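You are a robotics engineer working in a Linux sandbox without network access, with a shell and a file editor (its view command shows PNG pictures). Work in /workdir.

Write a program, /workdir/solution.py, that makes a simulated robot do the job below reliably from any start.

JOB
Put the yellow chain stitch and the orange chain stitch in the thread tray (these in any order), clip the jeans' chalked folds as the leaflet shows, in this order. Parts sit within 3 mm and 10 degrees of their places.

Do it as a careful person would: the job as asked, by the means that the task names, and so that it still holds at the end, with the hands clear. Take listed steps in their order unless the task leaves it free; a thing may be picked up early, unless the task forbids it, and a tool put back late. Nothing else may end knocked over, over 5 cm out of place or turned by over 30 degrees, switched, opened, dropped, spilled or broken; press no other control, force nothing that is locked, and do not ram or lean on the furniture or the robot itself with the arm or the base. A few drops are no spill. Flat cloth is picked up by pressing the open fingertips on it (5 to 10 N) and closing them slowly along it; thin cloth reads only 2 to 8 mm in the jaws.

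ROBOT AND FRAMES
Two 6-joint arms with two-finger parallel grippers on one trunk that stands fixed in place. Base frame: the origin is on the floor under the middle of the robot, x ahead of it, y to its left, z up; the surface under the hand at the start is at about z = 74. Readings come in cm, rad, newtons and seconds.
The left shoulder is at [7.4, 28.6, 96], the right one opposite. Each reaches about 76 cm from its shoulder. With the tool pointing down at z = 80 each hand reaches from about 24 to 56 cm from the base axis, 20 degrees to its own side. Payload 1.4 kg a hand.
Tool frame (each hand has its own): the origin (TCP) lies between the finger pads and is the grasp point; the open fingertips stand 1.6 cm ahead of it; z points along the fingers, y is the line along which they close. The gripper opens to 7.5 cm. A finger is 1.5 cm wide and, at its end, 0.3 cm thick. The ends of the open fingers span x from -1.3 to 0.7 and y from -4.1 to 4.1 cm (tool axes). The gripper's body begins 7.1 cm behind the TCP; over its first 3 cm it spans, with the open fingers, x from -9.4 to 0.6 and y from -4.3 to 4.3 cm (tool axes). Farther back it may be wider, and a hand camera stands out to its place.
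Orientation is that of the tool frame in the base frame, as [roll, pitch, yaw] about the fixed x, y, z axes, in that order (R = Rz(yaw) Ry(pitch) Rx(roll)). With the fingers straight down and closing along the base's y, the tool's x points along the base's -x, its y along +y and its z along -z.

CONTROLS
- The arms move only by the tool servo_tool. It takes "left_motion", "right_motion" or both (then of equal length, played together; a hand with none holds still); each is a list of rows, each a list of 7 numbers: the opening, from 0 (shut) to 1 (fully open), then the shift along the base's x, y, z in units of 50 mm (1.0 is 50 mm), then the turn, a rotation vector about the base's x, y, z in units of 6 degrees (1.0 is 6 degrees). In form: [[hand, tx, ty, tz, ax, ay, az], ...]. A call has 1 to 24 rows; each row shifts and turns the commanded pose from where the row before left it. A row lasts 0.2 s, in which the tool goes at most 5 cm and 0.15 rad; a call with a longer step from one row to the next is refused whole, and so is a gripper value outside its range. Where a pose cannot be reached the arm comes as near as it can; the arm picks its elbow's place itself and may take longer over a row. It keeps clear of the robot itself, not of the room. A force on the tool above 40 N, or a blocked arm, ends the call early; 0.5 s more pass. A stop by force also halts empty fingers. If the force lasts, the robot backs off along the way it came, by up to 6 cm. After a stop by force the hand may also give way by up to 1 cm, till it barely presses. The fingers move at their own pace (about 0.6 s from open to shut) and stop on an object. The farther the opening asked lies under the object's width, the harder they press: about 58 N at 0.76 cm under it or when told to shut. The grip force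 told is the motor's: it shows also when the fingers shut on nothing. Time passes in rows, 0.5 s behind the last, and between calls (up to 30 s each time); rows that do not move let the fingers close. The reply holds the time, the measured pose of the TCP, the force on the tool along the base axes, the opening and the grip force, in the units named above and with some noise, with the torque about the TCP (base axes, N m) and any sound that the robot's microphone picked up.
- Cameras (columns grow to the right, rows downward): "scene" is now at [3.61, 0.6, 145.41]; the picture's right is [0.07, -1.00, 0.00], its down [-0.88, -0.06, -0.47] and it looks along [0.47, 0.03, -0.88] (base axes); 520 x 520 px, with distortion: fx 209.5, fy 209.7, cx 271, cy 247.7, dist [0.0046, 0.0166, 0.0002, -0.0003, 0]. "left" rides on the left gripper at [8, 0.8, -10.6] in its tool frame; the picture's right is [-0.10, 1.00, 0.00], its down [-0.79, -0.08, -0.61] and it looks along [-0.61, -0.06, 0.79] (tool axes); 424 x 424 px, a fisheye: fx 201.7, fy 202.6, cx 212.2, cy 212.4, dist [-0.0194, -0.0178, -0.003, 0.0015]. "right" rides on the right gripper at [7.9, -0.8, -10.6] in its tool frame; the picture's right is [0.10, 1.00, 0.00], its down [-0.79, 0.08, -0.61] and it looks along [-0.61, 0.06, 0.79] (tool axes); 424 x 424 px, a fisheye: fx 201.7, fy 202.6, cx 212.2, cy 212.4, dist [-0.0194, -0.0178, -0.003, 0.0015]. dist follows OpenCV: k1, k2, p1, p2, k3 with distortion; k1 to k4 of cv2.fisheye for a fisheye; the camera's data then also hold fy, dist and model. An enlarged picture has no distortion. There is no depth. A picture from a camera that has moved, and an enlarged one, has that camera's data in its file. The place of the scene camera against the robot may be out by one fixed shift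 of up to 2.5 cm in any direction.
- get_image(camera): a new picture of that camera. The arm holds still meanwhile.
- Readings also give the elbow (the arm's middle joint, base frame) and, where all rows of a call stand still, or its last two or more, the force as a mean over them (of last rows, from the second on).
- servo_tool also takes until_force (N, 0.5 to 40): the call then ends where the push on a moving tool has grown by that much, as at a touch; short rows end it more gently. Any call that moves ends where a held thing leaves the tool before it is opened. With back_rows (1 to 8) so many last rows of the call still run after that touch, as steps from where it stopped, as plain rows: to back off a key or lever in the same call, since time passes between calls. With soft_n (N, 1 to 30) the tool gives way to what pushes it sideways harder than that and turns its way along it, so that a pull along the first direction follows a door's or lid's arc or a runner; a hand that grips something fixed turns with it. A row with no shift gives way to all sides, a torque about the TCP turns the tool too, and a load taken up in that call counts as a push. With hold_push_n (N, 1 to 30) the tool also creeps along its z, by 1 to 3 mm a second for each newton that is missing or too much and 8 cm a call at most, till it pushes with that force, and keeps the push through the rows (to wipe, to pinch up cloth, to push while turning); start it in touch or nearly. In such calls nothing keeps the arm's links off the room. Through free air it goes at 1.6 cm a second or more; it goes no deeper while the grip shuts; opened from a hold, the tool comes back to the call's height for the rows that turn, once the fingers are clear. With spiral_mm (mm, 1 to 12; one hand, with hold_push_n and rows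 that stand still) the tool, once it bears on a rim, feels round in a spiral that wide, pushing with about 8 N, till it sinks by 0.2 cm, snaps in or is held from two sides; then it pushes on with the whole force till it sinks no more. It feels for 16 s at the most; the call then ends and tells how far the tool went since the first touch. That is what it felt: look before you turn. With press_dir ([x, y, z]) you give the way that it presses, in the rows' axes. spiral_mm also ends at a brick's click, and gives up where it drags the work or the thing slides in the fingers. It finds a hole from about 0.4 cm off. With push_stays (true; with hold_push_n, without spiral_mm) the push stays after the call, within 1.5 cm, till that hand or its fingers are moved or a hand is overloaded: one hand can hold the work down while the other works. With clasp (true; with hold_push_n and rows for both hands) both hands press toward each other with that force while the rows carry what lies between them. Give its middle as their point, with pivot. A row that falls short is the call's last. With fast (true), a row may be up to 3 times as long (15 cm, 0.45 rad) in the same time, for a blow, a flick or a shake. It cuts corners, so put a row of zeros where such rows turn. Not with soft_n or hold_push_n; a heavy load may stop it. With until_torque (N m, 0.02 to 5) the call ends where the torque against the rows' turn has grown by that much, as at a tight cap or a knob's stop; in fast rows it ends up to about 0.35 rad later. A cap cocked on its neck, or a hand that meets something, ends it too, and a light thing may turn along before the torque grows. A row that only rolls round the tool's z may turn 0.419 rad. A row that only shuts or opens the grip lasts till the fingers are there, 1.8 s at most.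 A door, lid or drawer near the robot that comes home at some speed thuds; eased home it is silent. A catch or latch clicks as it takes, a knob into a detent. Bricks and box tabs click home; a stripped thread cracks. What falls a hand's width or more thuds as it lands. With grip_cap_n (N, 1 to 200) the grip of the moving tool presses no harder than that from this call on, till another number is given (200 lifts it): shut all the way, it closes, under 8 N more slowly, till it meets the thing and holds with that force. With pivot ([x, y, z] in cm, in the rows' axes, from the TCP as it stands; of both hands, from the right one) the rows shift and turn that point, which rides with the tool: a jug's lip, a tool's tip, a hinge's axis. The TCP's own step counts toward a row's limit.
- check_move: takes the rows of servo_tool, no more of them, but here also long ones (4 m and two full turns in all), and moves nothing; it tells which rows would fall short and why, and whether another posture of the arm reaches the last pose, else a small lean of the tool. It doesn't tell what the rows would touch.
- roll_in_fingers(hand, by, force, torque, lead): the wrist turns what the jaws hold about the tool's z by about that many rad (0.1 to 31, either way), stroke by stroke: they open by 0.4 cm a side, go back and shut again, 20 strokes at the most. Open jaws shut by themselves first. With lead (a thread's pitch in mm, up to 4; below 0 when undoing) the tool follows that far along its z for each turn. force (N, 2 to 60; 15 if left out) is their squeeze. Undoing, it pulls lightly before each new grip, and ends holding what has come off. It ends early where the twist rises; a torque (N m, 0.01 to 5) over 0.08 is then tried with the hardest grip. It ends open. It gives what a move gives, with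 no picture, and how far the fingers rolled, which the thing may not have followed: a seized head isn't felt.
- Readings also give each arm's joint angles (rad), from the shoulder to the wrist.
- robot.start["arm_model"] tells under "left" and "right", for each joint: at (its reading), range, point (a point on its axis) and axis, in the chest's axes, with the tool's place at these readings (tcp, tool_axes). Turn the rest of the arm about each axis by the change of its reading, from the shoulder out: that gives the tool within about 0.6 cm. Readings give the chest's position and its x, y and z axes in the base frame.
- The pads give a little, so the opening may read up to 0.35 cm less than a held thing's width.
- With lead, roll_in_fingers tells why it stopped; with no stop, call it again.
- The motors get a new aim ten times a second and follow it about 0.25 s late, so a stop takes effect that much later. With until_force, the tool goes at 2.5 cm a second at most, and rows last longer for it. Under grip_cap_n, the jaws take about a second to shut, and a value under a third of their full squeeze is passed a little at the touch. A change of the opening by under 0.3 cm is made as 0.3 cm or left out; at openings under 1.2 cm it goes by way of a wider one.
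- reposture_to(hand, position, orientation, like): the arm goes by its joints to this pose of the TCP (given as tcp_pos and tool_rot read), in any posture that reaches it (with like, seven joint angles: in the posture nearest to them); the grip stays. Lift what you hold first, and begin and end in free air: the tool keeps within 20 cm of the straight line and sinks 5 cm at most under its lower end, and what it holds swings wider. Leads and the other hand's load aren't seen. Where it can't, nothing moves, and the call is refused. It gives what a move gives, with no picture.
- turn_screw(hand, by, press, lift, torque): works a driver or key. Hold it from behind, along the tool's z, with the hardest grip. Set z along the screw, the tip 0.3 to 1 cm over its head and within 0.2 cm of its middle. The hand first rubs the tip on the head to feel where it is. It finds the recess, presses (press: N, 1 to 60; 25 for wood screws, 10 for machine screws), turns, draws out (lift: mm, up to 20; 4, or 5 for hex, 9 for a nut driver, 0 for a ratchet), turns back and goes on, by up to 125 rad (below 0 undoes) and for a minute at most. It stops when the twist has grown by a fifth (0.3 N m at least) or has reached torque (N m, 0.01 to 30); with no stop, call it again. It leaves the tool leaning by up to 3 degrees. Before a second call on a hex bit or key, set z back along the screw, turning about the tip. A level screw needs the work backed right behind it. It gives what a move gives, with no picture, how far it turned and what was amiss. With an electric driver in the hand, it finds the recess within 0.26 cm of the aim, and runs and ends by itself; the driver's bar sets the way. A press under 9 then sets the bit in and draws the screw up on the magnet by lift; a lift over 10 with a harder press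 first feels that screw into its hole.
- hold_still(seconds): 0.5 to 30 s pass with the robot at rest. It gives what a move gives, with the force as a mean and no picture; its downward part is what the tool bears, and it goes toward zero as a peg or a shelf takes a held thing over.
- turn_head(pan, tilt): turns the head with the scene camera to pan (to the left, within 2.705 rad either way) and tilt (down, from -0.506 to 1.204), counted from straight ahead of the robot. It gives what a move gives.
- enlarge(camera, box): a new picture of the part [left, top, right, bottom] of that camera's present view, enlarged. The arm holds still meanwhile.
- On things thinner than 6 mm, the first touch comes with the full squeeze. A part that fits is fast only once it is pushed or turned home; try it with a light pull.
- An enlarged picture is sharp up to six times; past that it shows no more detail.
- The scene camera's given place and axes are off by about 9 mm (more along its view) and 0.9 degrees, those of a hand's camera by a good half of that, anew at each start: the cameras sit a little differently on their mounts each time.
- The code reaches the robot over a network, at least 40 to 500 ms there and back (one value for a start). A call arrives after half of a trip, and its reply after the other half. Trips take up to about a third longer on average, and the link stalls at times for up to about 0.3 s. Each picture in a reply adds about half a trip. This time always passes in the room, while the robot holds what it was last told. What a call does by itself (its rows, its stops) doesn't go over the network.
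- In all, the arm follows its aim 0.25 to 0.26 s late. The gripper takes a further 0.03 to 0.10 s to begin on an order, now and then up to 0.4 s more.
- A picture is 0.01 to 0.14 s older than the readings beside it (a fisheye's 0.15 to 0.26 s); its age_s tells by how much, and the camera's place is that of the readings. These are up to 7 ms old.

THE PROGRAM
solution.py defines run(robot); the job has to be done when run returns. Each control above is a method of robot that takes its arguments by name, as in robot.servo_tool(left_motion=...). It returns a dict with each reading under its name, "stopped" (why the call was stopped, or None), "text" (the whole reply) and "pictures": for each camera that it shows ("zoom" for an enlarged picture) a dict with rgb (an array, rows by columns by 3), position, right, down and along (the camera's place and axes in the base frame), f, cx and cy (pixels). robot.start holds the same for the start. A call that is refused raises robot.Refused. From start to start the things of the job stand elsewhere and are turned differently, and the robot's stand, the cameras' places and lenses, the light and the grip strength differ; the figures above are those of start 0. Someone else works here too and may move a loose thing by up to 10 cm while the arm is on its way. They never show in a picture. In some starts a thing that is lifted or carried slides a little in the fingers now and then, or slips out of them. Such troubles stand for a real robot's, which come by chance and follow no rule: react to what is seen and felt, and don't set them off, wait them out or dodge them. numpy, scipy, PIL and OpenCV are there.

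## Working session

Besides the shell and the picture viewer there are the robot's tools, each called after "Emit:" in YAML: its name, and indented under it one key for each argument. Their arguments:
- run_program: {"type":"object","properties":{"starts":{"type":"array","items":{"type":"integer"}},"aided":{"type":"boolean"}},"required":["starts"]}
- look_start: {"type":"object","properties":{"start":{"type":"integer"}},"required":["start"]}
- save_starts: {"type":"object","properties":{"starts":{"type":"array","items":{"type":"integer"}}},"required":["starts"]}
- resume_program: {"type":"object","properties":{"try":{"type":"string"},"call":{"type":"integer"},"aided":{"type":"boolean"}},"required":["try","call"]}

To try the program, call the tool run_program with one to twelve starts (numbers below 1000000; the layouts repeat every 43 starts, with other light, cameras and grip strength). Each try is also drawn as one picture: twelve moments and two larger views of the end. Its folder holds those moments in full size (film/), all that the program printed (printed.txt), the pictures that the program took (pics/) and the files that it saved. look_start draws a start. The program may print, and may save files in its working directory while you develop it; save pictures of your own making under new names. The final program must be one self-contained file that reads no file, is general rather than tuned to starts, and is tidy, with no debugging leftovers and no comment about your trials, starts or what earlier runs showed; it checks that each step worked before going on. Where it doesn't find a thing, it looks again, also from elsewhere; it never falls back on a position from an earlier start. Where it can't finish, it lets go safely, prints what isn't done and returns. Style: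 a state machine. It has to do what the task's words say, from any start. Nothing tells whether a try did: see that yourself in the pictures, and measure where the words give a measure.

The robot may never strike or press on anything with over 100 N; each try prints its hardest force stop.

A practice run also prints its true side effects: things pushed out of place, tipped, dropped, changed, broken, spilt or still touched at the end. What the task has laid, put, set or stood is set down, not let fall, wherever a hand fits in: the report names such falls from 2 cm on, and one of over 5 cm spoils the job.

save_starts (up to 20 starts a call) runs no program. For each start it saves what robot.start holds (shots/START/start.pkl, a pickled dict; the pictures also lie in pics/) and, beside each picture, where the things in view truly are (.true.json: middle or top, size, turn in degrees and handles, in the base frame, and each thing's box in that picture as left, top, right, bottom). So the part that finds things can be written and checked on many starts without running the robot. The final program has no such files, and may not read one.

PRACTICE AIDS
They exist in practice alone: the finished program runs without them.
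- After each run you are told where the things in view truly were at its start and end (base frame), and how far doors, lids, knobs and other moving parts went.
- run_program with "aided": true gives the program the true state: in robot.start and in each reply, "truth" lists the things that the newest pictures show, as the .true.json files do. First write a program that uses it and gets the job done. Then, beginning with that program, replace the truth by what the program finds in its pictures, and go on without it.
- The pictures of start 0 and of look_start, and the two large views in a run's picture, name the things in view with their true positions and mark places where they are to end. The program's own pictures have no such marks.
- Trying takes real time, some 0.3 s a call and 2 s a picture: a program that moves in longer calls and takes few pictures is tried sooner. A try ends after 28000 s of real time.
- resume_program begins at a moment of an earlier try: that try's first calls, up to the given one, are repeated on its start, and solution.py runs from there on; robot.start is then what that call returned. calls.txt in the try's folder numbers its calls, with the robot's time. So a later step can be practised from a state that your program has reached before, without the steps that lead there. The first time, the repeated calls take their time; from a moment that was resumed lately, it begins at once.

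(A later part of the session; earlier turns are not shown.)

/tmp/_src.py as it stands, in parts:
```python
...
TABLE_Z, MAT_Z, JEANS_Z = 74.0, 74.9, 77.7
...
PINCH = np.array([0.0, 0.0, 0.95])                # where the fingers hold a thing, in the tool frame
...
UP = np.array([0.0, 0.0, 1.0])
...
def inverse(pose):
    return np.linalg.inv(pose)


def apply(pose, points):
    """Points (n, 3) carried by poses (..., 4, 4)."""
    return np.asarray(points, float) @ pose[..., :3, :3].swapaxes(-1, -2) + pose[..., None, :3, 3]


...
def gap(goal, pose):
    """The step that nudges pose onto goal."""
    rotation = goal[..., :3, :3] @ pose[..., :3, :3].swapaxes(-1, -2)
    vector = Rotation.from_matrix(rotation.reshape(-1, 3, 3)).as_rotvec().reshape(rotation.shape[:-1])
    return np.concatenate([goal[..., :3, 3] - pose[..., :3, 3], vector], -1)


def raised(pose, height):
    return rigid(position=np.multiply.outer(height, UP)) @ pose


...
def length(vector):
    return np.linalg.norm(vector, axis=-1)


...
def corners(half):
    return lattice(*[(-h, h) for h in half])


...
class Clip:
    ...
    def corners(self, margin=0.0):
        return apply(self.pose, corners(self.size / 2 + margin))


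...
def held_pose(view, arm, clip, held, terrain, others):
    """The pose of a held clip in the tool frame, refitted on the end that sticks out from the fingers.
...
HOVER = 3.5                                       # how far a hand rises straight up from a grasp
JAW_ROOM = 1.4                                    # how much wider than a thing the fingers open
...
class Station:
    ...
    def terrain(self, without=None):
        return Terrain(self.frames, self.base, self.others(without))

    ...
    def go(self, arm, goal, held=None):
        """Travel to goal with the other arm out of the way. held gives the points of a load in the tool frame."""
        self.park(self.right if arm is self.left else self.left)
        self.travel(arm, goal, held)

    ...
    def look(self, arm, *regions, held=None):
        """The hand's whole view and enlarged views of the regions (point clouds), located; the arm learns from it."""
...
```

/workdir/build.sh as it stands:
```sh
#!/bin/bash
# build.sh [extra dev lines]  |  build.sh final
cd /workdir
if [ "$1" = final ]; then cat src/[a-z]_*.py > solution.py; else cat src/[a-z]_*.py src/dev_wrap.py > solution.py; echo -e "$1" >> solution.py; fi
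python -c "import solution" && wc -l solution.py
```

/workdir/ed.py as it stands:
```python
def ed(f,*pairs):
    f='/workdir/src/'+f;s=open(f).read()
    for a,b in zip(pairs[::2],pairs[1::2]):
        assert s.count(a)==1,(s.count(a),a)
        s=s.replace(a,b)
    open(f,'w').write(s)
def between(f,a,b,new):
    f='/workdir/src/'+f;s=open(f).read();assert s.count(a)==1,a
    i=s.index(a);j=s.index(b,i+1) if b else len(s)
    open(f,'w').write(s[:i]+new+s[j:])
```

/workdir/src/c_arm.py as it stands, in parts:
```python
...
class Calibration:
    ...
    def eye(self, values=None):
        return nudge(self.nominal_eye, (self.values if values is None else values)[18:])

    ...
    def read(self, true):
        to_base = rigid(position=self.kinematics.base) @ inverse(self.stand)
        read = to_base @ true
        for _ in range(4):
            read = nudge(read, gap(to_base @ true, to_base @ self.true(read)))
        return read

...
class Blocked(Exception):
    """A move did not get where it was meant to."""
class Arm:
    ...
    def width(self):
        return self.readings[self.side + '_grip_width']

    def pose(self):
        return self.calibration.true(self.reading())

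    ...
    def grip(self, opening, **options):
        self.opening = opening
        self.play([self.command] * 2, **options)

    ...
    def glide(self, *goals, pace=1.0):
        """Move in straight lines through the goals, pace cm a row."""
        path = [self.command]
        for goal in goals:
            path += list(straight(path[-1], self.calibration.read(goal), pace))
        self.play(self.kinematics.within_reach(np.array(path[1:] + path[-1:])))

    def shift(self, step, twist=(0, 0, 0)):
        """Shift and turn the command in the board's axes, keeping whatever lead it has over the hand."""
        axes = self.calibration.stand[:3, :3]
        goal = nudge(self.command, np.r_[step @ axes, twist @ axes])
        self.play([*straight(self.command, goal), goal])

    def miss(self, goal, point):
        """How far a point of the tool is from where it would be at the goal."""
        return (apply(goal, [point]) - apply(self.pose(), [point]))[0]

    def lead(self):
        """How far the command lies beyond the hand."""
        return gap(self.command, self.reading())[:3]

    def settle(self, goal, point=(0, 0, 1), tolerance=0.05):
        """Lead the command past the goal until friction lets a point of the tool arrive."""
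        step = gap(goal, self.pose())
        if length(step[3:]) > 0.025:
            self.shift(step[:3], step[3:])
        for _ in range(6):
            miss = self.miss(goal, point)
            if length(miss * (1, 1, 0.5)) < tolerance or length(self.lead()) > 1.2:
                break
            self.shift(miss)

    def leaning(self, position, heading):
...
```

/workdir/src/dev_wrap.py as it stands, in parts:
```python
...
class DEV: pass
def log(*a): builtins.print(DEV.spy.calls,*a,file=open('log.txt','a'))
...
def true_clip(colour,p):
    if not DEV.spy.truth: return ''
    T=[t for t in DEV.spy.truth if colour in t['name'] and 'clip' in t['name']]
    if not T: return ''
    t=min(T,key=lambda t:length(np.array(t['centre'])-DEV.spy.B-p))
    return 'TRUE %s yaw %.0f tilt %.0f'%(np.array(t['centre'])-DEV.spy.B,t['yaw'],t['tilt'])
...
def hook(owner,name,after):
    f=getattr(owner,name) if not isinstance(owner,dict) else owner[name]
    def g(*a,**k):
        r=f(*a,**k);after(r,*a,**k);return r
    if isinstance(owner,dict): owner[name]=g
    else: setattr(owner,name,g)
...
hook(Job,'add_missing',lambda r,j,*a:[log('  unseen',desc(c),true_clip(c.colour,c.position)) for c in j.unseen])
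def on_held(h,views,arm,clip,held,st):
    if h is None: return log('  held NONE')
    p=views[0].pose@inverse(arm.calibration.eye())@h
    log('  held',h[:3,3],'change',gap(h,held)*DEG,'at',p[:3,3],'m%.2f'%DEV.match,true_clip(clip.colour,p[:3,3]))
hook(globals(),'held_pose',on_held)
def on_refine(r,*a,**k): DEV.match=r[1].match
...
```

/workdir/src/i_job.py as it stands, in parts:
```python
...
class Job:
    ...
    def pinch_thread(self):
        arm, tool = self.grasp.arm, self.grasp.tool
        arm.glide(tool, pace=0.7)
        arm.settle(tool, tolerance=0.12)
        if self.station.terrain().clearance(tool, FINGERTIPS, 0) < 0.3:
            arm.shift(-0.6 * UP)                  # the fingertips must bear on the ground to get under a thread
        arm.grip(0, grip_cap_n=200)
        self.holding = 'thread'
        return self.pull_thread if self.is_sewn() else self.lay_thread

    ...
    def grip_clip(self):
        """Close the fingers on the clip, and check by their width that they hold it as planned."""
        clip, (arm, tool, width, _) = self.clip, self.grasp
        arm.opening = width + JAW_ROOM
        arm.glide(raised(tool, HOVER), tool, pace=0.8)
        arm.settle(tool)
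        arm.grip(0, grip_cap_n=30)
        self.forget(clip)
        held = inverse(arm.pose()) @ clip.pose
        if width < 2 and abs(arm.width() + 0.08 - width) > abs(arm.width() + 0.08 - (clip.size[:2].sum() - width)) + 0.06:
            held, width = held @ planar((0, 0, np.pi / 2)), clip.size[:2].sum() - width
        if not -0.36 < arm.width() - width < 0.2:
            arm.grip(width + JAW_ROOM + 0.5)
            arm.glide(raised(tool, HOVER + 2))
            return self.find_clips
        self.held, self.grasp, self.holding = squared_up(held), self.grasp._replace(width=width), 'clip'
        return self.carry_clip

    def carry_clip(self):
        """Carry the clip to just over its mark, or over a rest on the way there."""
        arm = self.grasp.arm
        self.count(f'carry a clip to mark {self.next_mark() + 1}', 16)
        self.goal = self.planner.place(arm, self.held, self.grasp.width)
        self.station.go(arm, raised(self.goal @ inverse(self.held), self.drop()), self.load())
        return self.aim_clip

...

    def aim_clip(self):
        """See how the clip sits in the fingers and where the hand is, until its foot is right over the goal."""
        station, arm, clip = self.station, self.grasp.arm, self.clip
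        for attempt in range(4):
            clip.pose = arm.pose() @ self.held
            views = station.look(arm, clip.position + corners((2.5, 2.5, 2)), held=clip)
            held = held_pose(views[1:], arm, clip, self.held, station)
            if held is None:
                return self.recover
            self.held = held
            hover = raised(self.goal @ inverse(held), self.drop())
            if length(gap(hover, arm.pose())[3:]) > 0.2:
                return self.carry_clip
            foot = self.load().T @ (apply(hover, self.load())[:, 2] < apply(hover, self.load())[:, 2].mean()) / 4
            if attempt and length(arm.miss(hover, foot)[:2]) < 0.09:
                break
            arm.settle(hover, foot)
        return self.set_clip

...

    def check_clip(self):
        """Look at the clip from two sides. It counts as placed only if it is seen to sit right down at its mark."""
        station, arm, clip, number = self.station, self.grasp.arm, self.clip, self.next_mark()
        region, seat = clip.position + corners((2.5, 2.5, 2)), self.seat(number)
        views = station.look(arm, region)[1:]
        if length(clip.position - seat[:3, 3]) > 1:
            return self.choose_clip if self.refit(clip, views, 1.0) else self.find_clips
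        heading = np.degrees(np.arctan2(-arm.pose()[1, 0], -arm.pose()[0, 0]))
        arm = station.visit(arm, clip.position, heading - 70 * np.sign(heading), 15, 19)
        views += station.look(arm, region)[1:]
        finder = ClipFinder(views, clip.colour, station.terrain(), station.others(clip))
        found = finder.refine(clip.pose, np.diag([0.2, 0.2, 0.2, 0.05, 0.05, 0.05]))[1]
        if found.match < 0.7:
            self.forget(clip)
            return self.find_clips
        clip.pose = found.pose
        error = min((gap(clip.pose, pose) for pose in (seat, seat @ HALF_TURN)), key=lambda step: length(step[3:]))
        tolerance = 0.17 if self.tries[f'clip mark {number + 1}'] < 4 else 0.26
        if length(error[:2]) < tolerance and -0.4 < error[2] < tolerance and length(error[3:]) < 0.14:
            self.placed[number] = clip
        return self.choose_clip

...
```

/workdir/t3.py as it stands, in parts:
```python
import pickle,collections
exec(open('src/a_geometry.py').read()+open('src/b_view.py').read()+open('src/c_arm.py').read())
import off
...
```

View /workdir/m1.png

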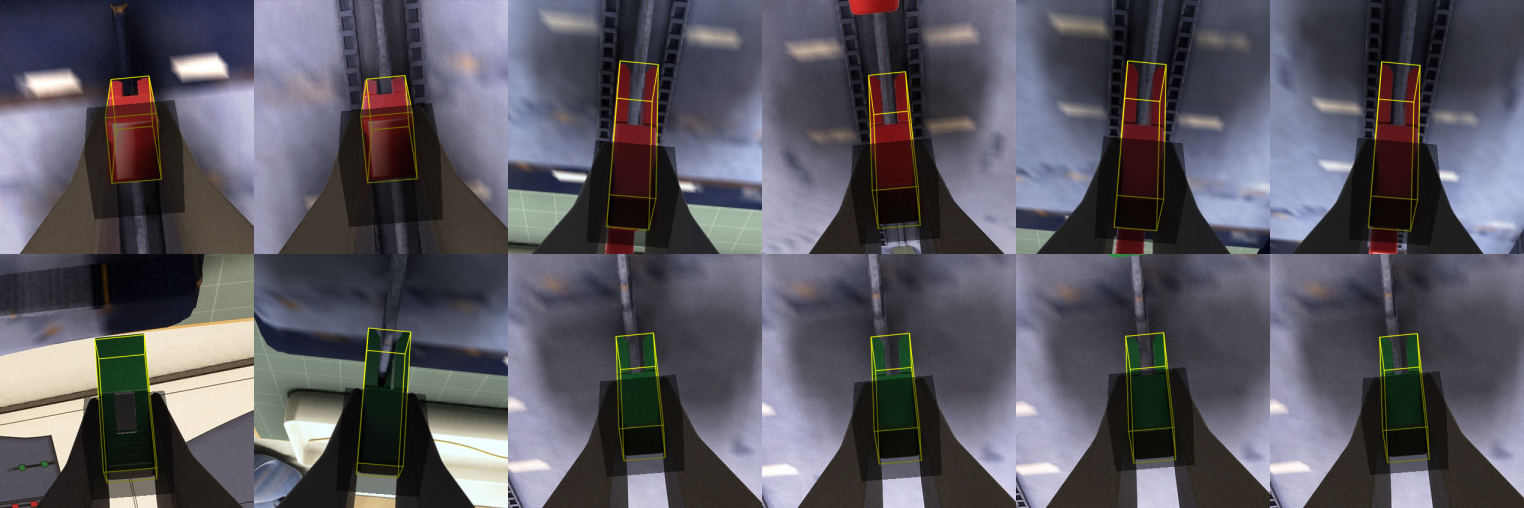

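```bash
cd /workdir; python - <<'EOF'
from ed import *
between('i_job.py','    def aim_clip(self):','    def check_clip','''    def lower(self, height):
        """See where the hand is and how the clip sits in it, then bring the clip down to height over its goal.

        Tells whether it got there, rather than being held up on the way.
        """
        station, arm, clip = self.station, self.grasp.arm, self.clip
        clip.pose = arm.pose() @ self.held
        view = station.look(arm, clip.position + corners((2.5, 2.5, 2)), held=clip)[1]
        if abs(arm.width() - self.grasp.width) > 0.45:
            raise Blocked('the clip has left the fingers')
        self.held = held_pose(view, arm, clip, self.held, station.terrain(), station.clips)
        tool = raised(self.goal @ inverse(self.held), height)
        foot = apply(inverse(tool), [(*self.goal[:2, 3], JEANS_Z + height)])[0]
        if length(arm.miss(tool, foot)[:2]) > 0.25:
            arm.settle(raised(tool, -arm.miss(tool, foot)[2]), foot)
        for _ in range(10):
            x, y, z = arm.miss(tool, foot)
            if z > -0.12 or arm.lead()[2] < -1.0:
                break
            arm.shift(np.array([0.8 * x, 0.8 * y, max(z, -0.6 if height else -0.35)]))
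        return z > -0.4

    def set_clip(self):
        """Feed the clip over the fold, set it down, press it home and let go."""
        arm, clip = self.grasp.arm, self.clip
        if not self.lower(0.6):
            arm.glide(raised(arm.pose(), 2))
            return self.carry_clip
        self.lower(0)
        for _ in range(4):
            if arm.lead()[2] < -0.8:
                break
            arm.shift(-0.9 * UP)
        arm.shift(-0.7 * arm.lead()[2] * UP)
        arm.grip(self.grasp.width + JAW_ROOM)
        self.holding, clip.pose = None, self.goal
        self.station.clips.append(clip)
        arm.glide(raised(arm.pose(), HOVER + 1), pace=0.8)
        return self.check_clip

''')
ed('i_job.py','return self.aim_clip','return self.set_clip',
'''        tolerance = 0.17 if self.tries[f'clip mark {number + 1}'] < 4 else 0.26
        if length(error[:2]) < tolerance and -0.4 < error[2] < tolerance and length(error[3:]) < 0.14:''',
'''        across, along_fold, up = np.abs(error[:3] @ self.station.frames['jeans'][:3, :3])
        tolerance = 0.17 if self.tries[f'clip mark {number + 1}'] < 4 else 0.26
        if along_fold < tolerance and max(across, up) < 0.3 and length(error[3:]) < 0.14:''',
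"arm.settle(tool, tolerance=0.12)","arm.settle(tool)")
ed('c_arm.py','point=(0, 0, 1), tolerance=0.05):','point=PINCH):','if length(miss * (1, 1, 0.5)) < tolerance or','if length(miss * (1, 1, 0.6)) < 0.14 or','            self.shift(miss)\n','            self.shift(0.85 * miss)\n','        for _ in range(6):\n            miss','        for _ in range(4):\n            miss')
between('dev_wrap.py','def on_held','hook(globals(),\'held_pose\'','''def on_held(h,view,arm,clip,held,*a):
    p=view.pose@inverse(arm.calibration.eye())@h
    log('  held',h[:3,3],'change',gap(h,held)[:3],'at',p[:3,3],'m%.2f'%DEV.match,true_clip(clip.colour,p[:3,3]))
''')
ed('dev_wrap.py',' aim_clip ',' ')
EOF
./build.sh "
DEV.stop=lambda j,n:j.tries['get the threads into the tray']>14 or DEV.spy.calls>800
_grip=Arm.grip
def grip(arm,o,**k):
    if DEV.state=='set_clip' and len(DEV.job.placed)==8 and DEV.job.tries['push']==0:
        DEV.job.tries['push']=1
        r=arm.robot.servo_tool(**{arm.side+'_motion':[[0,0,0,-.08,0,0,0]]*16+[[0]*7]*4});log('PUSH',r['text'])
        r=arm.robot.servo_tool(**{arm.side+'_motion':[[0,0,0,.08,0,0,0]]*16+[[0]*7]*2});log('BACK',r['stopped'],r[arm.side+'_ft_force'])
    _grip(arm,o,**k)
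Arm.grip=grip
"
```

```text
1774 solution.py
```

Emit:
run_program:
  starts: [1,2,3,6]
  aided: true

```text
start 1: the program ran to its end; ended at 1229 s after 714 calls; force stops 0; side effects: none; picture: runs/019_start1/film.png
truly, at the start (base frame, cm): tray top [50.5, 21.0, 75.3], turned 0.0 degrees; red fold clip middle [40.5, -34.0, 77.2], turned 0.0 degrees; red fold clip middle [45.5, -34.0, 77.2], turned 0.0 degrees; red fold clip middle [50.5, -34.0, 77.2], turned 0.0 degrees; red fold clip middle [55.5, -34.0, 77.2], turned 0.0 degrees; red fold clip middle [60.5, -34.0, 77.2], turned 0.0 degrees; green dart clip middle [46.8, -48.7, 75.8], turned -22.0 degrees; green dart clip middle [52.9, -38.4, 76.7], turned 166.0 degrees; green dart clip middle [41.1, -50.4, 75.8], turned -2.0 degrees; green dart clip middle [59.8, -47.9, 74.6], turned -53.0 degrees; jeans on the padded form middle [50.5, -10.5, 77.2], turned -90.0 degrees; unpicking board middle [50.5, -9.0, 75.0], turned -90.0 degrees; thread tray middle [50.5, 21.0, 76.0], turned 0.0 degrees
truly, at the end (base frame, cm): yellow chain stitch middle [49.3, 20.2, 75.4]; tray top [50.5, 21.0, 75.3], turned 0.0 degrees; orange chain stitch middle [50.2, 22.9, 75.4]; red fold clip middle [50.5, 3.0, 80.0], turned 90.0 degrees; red fold clip middle [50.5, -1.9, 80.1], turned 90.0 degrees; red fold clip middle [50.5, -34.0, 77.2], turned 0.0 degrees; red fold clip middle [55.5, -34.0, 77.2], turned 0.0 degrees; red fold clip middle [60.5, -34.0, 77.2], turned 0.0 degrees; green dart clip middle [46.8, -48.7, 75.8], turned -22.0 degrees; green dart clip middle [52.9, -38.4, 76.7], turned 166.0 degrees; green dart clip middle [41.1, -50.4, 75.8], turned -2.0 degrees; green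 dart clip middle [59.8, -47.9, 74.6], turned -53.0 degrees; thread tray middle [50.5, 21.0, 76.0], turned 0.0 degrees
Stopping: could not clip mark 2
Not done: no red clip sits right at the mark at x = 0.0, y = 7.8 cm.
Not done: no red clip sits right at the mark at x = 0.0, y = 3.6 cm.
Not done: no red clip sits right at the mark at x = 0.0, y = -0.6 cm.
Not done: no red clip sits right at the mark at x = 0.0, y = -4.8 cm.
Not done: no green clip sits right at the mark at x = 7.8, y = 12.2 cm.
Not done: no green clip sits right at the mark at x = 7.8, y = 7.3 cm.
Not done: no green clip sits right at the mark at x = -7.8, y = 12.2 cm.
Not done: no green clip sits right at the mark at x = -7.8, y = 7.3 cm.

start 2: the program ran to its end; ended at 1154 s after 766 calls; force stops 1, the hardest at 59 N; side effects: none; picture: runs/019_start2/film.png
truly, at the start (base frame, cm): tray top [45.5, 26.0, 75.3], turned 0.0 degrees; red fold clip middle [35.5, -29.0, 77.2], turned 0.0 degrees; red fold clip middle [40.5, -29.0, 77.2], turned 0.0 degrees; red fold clip middle [45.5, -29.0, 77.2], turned 0.0 degrees; red fold clip middle [50.5, -29.0, 77.2], turned 0.0 degrees; red fold clip middle [55.5, -29.0, 77.2], turned 0.0 degrees; green dart clip middle [34.4, -42.1, 75.8], turned -72.0 degrees; green dart clip middle [44.2, -50.4, 75.8], turned -91.0 degrees; green dart clip middle [40.1, -48.8, 75.8], turned 152.0 degrees; green dart clip middle [47.9, -42.9, 74.6], turned 176.0 degrees; jeans on the padded form middle [45.5, -5.5, 77.2], turned -90.0 degrees; unpicking board middle [45.5, -4.0, 75.0], turned -90.0 degrees; thread tray middle [45.5, 26.0, 76.0], turned 0.0 degrees
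truly, at the end (base frame, cm): yellow chain stitch middle [42.0, 26.6, 75.4]; tray top [45.5, 26.0, 75.3], turned 0.0 degrees; orange chain stitch middle [45.3, 27.4, 75.4]; red fold clip middle [45.5, -0.4, 80.0], turned 90.0 degrees; red fold clip middle [45.5, 4.0, 80.0], turned 90.0 degrees; red fold clip middle [45.5, 8.0, 80.0], turned 90.0 degrees; red fold clip middle [45.5, -8.7, 80.0], turned 90.0 degrees; red fold clip middle [45.5, -4.5, 80.0], turned 90.0 degrees; green dart clip middle [53.3, 8.3, 79.5], turned -90.0 degrees; green dart clip middle [37.7, 8.4, 79.5], turned 90.0 degrees; green dart clip middle [53.3, 3.5, 79.5], turned -90.0 degrees; green dart clip middle [37.7, 3.3, 79.5], turned -91.0 degrees; thread tray middle [45.5, 26.0, 76.0], turned 0.0 degrees

start 3: the program ran to its end; ended at 1307 s after 713 calls; force stops 0; side effects: none; picture: runs/019_start3/film.png
truly, at the start (base frame, cm): tray top [45.5, 31.0, 75.3], turned 0.0 degrees; red fold clip middle [35.5, -24.0, 77.2], turned 0.0 degrees; red fold clip middle [40.5, -24.0, 77.2], turned 0.0 degrees; red fold clip middle [45.5, -24.0, 77.2], turned 0.0 degrees; red fold clip middle [50.5, -24.0, 77.2], turned 0.0 degrees; red fold clip middle [55.5, -24.0, 77.2], turned 0.0 degrees; green dart clip middle [30.5, -30.5, 76.7], turned -110.0 degrees; green dart clip middle [55.6, -28.2, 76.7], turned 43.0 degrees; green dart clip middle [30.3, -35.8, 76.7], turned -18.0 degrees; green dart clip middle [33.9, -28.4, 76.7], turned -52.0 degrees; jeans on the padded form middle [45.5, -0.5, 77.2], turned -90.0 degrees; unpicking board middle [45.5, 1.0, 75.0], turned -90.0 degrees; thread tray middle [45.5, 31.0, 76.0], turned 0.0 degrees
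truly, at the end (base frame, cm): yellow chain stitch middle [45.5, 32.9, 75.4]; tray top [45.5, 31.0, 75.3], turned 0.0 degrees; orange chain stitch middle [45.0, 29.8, 75.4]; red fold clip middle [45.5, 0.5, 80.0], turned 90.0 degrees; red fold clip middle [45.5, 4.8, 80.0], turned 90.0 degrees; red fold clip middle [45.5, 12.9, 80.0], turned 90.0 degrees; red fold clip middle [45.5, 8.8, 80.0], turned 90.0 degrees; red fold clip middle [45.5, -3.6, 80.0], turned 90.0 degrees; green dart clip middle [53.3, 8.3, 79.5], turned 90.0 degrees; green dart clip middle [37.7, 8.4, 79.5], turned 90.0 degrees; green dart clip middle [53.3, 13.3, 79.5], turned -90.0 degrees; green dart clip middle [37.7, 13.5, 79.5], turned 90.0 degrees; thread tray middle [45.5, 31.0, 76.0], turned 0.0 degrees

start 6: the program ran to its end; ended at 1191 s after 764 calls; force stops 0; side effects: none; picture: runs/019_start6/film.png
truly, at the start (base frame, cm): yellow chain stitch middle [34.1, -3.9, 77.5]; tray top [35.5, 21.0, 75.3], turned 0.0 degrees; red fold clip middle [25.5, -34.0, 77.2], turned 0.0 degrees; red fold clip middle [30.5, -34.0, 77.2], turned 0.0 degrees; red fold clip middle [35.5, -34.0, 77.2], turned 0.0 degrees; red fold clip middle [40.5, -34.0, 77.2], turned 0.0 degrees; red fold clip middle [45.5, -34.0, 77.2], turned 0.0 degrees; green dart clip middle [21.4, -42.8, 76.7], turned 14.0 degrees; green dart clip middle [33.9, -48.6, 74.6], turned 66.0 degrees; green dart clip middle [48.5, -36.6, 76.7], turned 65.0 degrees; green dart clip middle [38.3, -38.8, 76.7], turned -10.0 degrees; jeans on the padded form middle [35.5, -10.5, 77.2], turned -90.0 degrees; unpicking board middle [35.5, -9.0, 75.0], turned -90.0 degrees; thread tray middle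 [35.5, 21.0, 76.0], turned 0.0 degrees; taking-in leaflet middle [66.2, -15.9, 87.3], turned -92.0 degrees
truly, at the end (base frame, cm): yellow chain stitch middle [34.2, 21.0, 75.4]; tray top [35.5, 21.0, 75.3], turned 0.0 degrees; orange chain stitch middle [35.8, 21.3, 75.4]; red fold clip middle [35.5, -13.7, 80.0], turned 90.0 degrees; red fold clip middle [35.5, -9.4, 80.0], turned 90.0 degrees; red fold clip middle [35.5, -5.1, 80.0], turned 90.0 degrees; red fold clip middle [35.5, -1.1, 80.0], turned 90.0 degrees; red fold clip middle [35.5, 2.9, 80.0], turned 90.0 degrees; green dart clip middle [27.7, 3.3, 79.5], turned 90.0 degrees; green dart clip middle [41.4, -19.6, 78.3], turned 179.0 degrees; green dart clip middle [43.3, 3.4, 79.5], turned 89.0 degrees; green dart clip middle [43.3, -1.4, 79.5], turned 90.0 degrees; thread tray middle [35.5, 21.0, 76.0], turned 0.0 degrees; small blue jeans middle [59.9, 43.4, 77.0], its own corners (two of the hem, then the upper outer ends) [[59.2, 44.5, 74.2], [51.5, 43.7, 74.6], [49.6, 38.0, 75.6], [59.3, 49.3, 80.1]], the middle of its top edge [60.2, 42.2, 77.6], 22% lying open; jeans on the padded form middle [35.5, -10.5, 77.2], turned -90.0 degrees; unpicking board middle [35.5, -9.0, 75.0], turned -90.0 degrees
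Stopping: could not clip mark 9
Not done: no green clip sits right at the mark at x = -7.8, y = 7.3 cm.
```

```bash
cd /workdir && ls && ls src runs && cat build.sh && wc -l src/*.py && cat src/dev_wrap.py
```

```text
all.pkl
am.py
ba0.pkl
ba0.py
body.py
build.sh
cal0.py
dl.py
dv.py
ed.py
fit0.py
kin.py
lib0.py
lib1.py
m1.png
m2.png
m_l.png
m_r.png
m_scene.png
mont.py
off.py
ov.py
pics
resid.py
runs
runs_004_start0.pkl
runs_004_start0_b.pkl
runs_004_start3.pkl
runs_004_start3_b.pkl
shots
solution.py
src
start0
t1.py
t10.py
t11.py
t12.py
t13.py
t14.py
t15.py
t16.py
t2.py
t3.py
t4.py
t5.py
t6.py
t7.py
t8.py
t9.py
th0.pkl
th0.txt
th3.pkl
runs:
002_start0
003_start0
004_start0
004_start3
005_start0
006_start0
007_start0
008_start0
009_start0
010_start0
011_start6
014_start1
015_start10
015_start2
015_start43
015_start5
015_start8
016_start0
017_start0
018_start0
019_start1
019_start2
019_start3
019_start6

src:
a_geometry.py
b_view.py
c_arm.py
d_terrain.py
dev_survey.py
dev_wrap.py
e_clips.py
f_threads.py
g_plan.py
h_station.py
i_job.py
#!/bin/bash
# build.sh [extra dev lines]  |  build.sh final
cd /workdir
if [ "$1" = final ]; then cat src/[a-z]_*.py > solution.py; else cat src/[a-z]_*.py src/dev_wrap.py > solution.py; echo -e "$1" >> solution.py; fi
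python -c "import solution" && wc -l solution.py
  129 src/a_geometry.py
  269 src/b_view.py
  261 src/c_arm.py
   72 src/d_terrain.py
   83 src/dev_survey.py
   93 src/dev_wrap.py
  166 src/e_clips.py
   56 src/f_threads.py
  132 src/g_plan.py
  179 src/h_station.py
  406 src/i_job.py
 1846 total


# ================= development wrapper
import pickle,builtins,time,traceback
np.set_printoptions(precision=2,suppress=True,linewidth=220)
DEG=np.r_[1,1,1,[57.3]*3]
class DEV: pass
def log(*a): builtins.print(DEV.spy.calls,*a,file=open('log.txt','a'))
class Spy:
    def __init__(s,robot):
        s.r=robot;s.start=robot.start;s.Refused=robot.Refused;s.n=0;s.truth={};s.calls=0;s.t=0;s.seen={};s.note(robot.start)
    def note(s,r):
        if 'truth' in r:
            s.truth=r['truth']
            for t in r['truth']:
                if 'board' in t['name']: s.B=np.array(t['centre'])*(1,1,0)
    def __getattr__(s,name):
        def f(**k):
            r=getattr(s.r,name)(**k);s.calls+=1;s.t=r.get('time_s',s.t)
            for p in r.get('pictures',{}).values(): p['n']=s.n;s.n+=1
            s.note(r)
            extra=[l for l in r['text'].split('\n') if not l.startswith(('left_','right_','chest','head','time_s','left joints','right joints'))]
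            if name in('servo_tool','hold_still') and (extra or r['stopped']): log('   !!',r['stopped'],extra)
            return r
        return f
def true_clip(colour,p):
    if not DEV.spy.truth: return ''
    T=[t for t in DEV.spy.truth if colour in t['name'] and 'clip' in t['name']]
    if not T: return ''
    t=min(T,key=lambda t:length(np.array(t['centre'])-DEV.spy.B-p))
    return 'TRUE %s yaw %.0f tilt %.0f'%(np.array(t['centre'])-DEV.spy.B,t['yaw'],t['tilt'])
def desc(c):
    R=c.pose;k='S%.0f/%.0f'%(np.degrees(np.arctan2(R[1,0],R[0,0])),np.degrees(np.arccos(min(R[2,2],1)))) if R[2,2]>.7 else 'L%.0f%s'%(np.degrees(np.arctan2(R[1,2],R[0,2])),'w' if abs(R[2,1])>.7 else 'n')
    return '%s %s %s m%.2f'%(c.colour,c.position,k,c.match)
def tdesc(T): return '%s h%.0f t%.0f'%(T[:3,3],np.degrees(np.arctan2(-T[1,0],-T[0,0])),np.degrees(np.arcsin(-T[2,0])))
def hook(owner,name,after):
    f=getattr(owner,name) if not isinstance(owner,dict) else owner[name]
    def g(*a,**k):
        r=f(*a,**k);after(r,*a,**k);return r
    if isinstance(owner,dict): owner[name]=g
    else: setattr(owner,name,g)
REC=[]
def record(views,**k):
    st=DEV.job.station
    REC.append(dict(call=DEV.spy.calls,n=[v.picture.get('n') for v in views],pose=views[0].pose,base=st.base,frames=dict(st.frames),truth=DEV.spy.truth,B=getattr(DEV.spy,'B',None),state=DEV.state,clips=[(c.colour,c.pose) for c in st.clips],**k));pickle.dump(REC,open('log.pkl','wb'))
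def on_look(views,st,arm,*regions,held=None):
    cal=arm.calibration
    log('  look',arm.side,'pics',[v.picture['n'] for v in views],'OK' if not st.unlocated else 'FAILED','pred',gap(views[0].pose,DEV.guess)*DEG,'jeans',(gap(st.frames['jeans'],np.eye(4))*DEG)[[0,1,5]],'tries',DEV.fits)
    record(views,eye=cal.eye(),w=arm.width(),side=arm.side,read=arm.reading(),good=not st.unlocated,guess=DEV.guess,held=DEV.job.held)
_locate=Station.locate
def locate(self,views,*a):
    DEV.guess=views[0].pose;DEV.fits=0;DEV.fix=_locate(self,views,*a);return DEV.fix
Station.locate=locate
def on_fit(r,*a): DEV.fits+=1
hook(globals(),'fit_lines',on_fit)
hook(Station,'look',on_look)
hook(Station,'overview',lambda V,st,*a:(log('  overview',[v.picture['n'] for v in V],DEV.fix is not None,gap(V[0].pose,DEV.guess)*DEG,'tries',DEV.fits),record(V)))
hook(Station,'find_board',lambda r,st,a:log('  board',r,(gap(inverse(st.base),np.eye(4))*DEG)[[0,1,5]],getattr(DEV.spy,'B',None)))
hook(Station,'find_again',lambda r,st,n,*a:log('  again',n,(gap(st.frames[n],np.eye(4))*DEG)[[0,1,5]]))
hook(globals(),'find_strands',lambda S,V,fr,t:log('  strands',*['n%d out%d %s..%s'%(len(s),(~in_tray(s,fr)).sum(),s.min(0).round(1),s.max(0).round(1)) for s in S]))
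hook(Job,'refit',lambda r,j,c,*a:log('  refit',r,desc(c),true_clip(c.colour,c.position)))
hook(Job,'add_missing',lambda r,j,*a:[log('  unseen',desc(c),true_clip(c.colour,c.position)) for c in j.unseen])
def on_held(h,view,arm,clip,held,*a):
    p=view.pose@inverse(arm.calibration.eye())@h
    log('  held',h[:3,3],'change',gap(h,held)[:3],'at',p[:3,3],'m%.2f'%DEV.match,true_clip(clip.colour,p[:3,3]))
hook(globals(),'held_pose',on_held)
def on_refine(r,*a,**k): DEV.match=r[1].match
hook(ClipFinder,'refine',on_refine)
def on_shift(r,arm,step,*a):
    if DEV.verbose: log('    shift',step,'->',arm.pose()[:3,3],'lead',arm.lead(),'F',arm.readings[arm.side+'_ft_force'],'w',arm.width())
hook(Arm,'shift',on_shift)
hook(Arm,'play',lambda r,arm,c,**k:DEV.leads and len(c)>3 and log('      play',len(c),tdesc(arm.pose()),'lead',arm.lead(),'slack %.1f'%arm.kinematics.slack(np.array(c)).min()))
DEV.leads=False
hook(Arm,'grip',lambda r,arm,o,**k:log('  grip',o,'->',arm.width(),tdesc(arm.pose())))
def on_state(name):
    f=getattr(Job,name)
    def g(self):
        DEV.state=name;t0=time.process_time();log(name,'t=%.0f'%DEV.spy.t)
        try: r=f(self)
        except Exception as e:
            log('  EXC',repr(e))
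            if not isinstance(e,(Blocked,Lost,Stuck)): log(traceback.format_exc())
            raise
        if name in('choose_clip','reach_clip','reach_thread') and self.grasp: log('  grasp',self.grasp.arm.side,tdesc(self.grasp.tool),'w',self.grasp.width,'cost %.1f'%self.grasp.cost,'cpu %.1f'%(time.process_time()-t0))
        if name=='carry_clip': log('  goal',desc(Clip(self.clip.colour,self.goal)))
        if name=='check_clip': log('  CHECK',desc(self.clip),'m%.2f'%DEV.match,'placed',sorted(self.placed),true_clip(self.clip.colour,self.clip.position))
        if DEV.stop(self,name): return None
        return r
    g.__name__=name;setattr(Job,name,g)
for _n in 'survey find_thread reach_thread pinch_thread pull_thread lay_thread find_clips sweep inspect_clips choose_clip reach_clip grip_clip carry_clip set_clip check_clip final_check recover start_over give_up'.split(): on_state(_n)
DEV.verbose=False;DEV.stop=lambda job,name:False;DEV.setup=lambda job:None
def run(robot):
    DEV.spy=Spy(robot);DEV.job=Job(DEV.spy);DEV.setup(DEV.job);DEV.job.run();log('END t=%.0f cpu %.0f'%(DEV.spy.t,time.process_time()))
```

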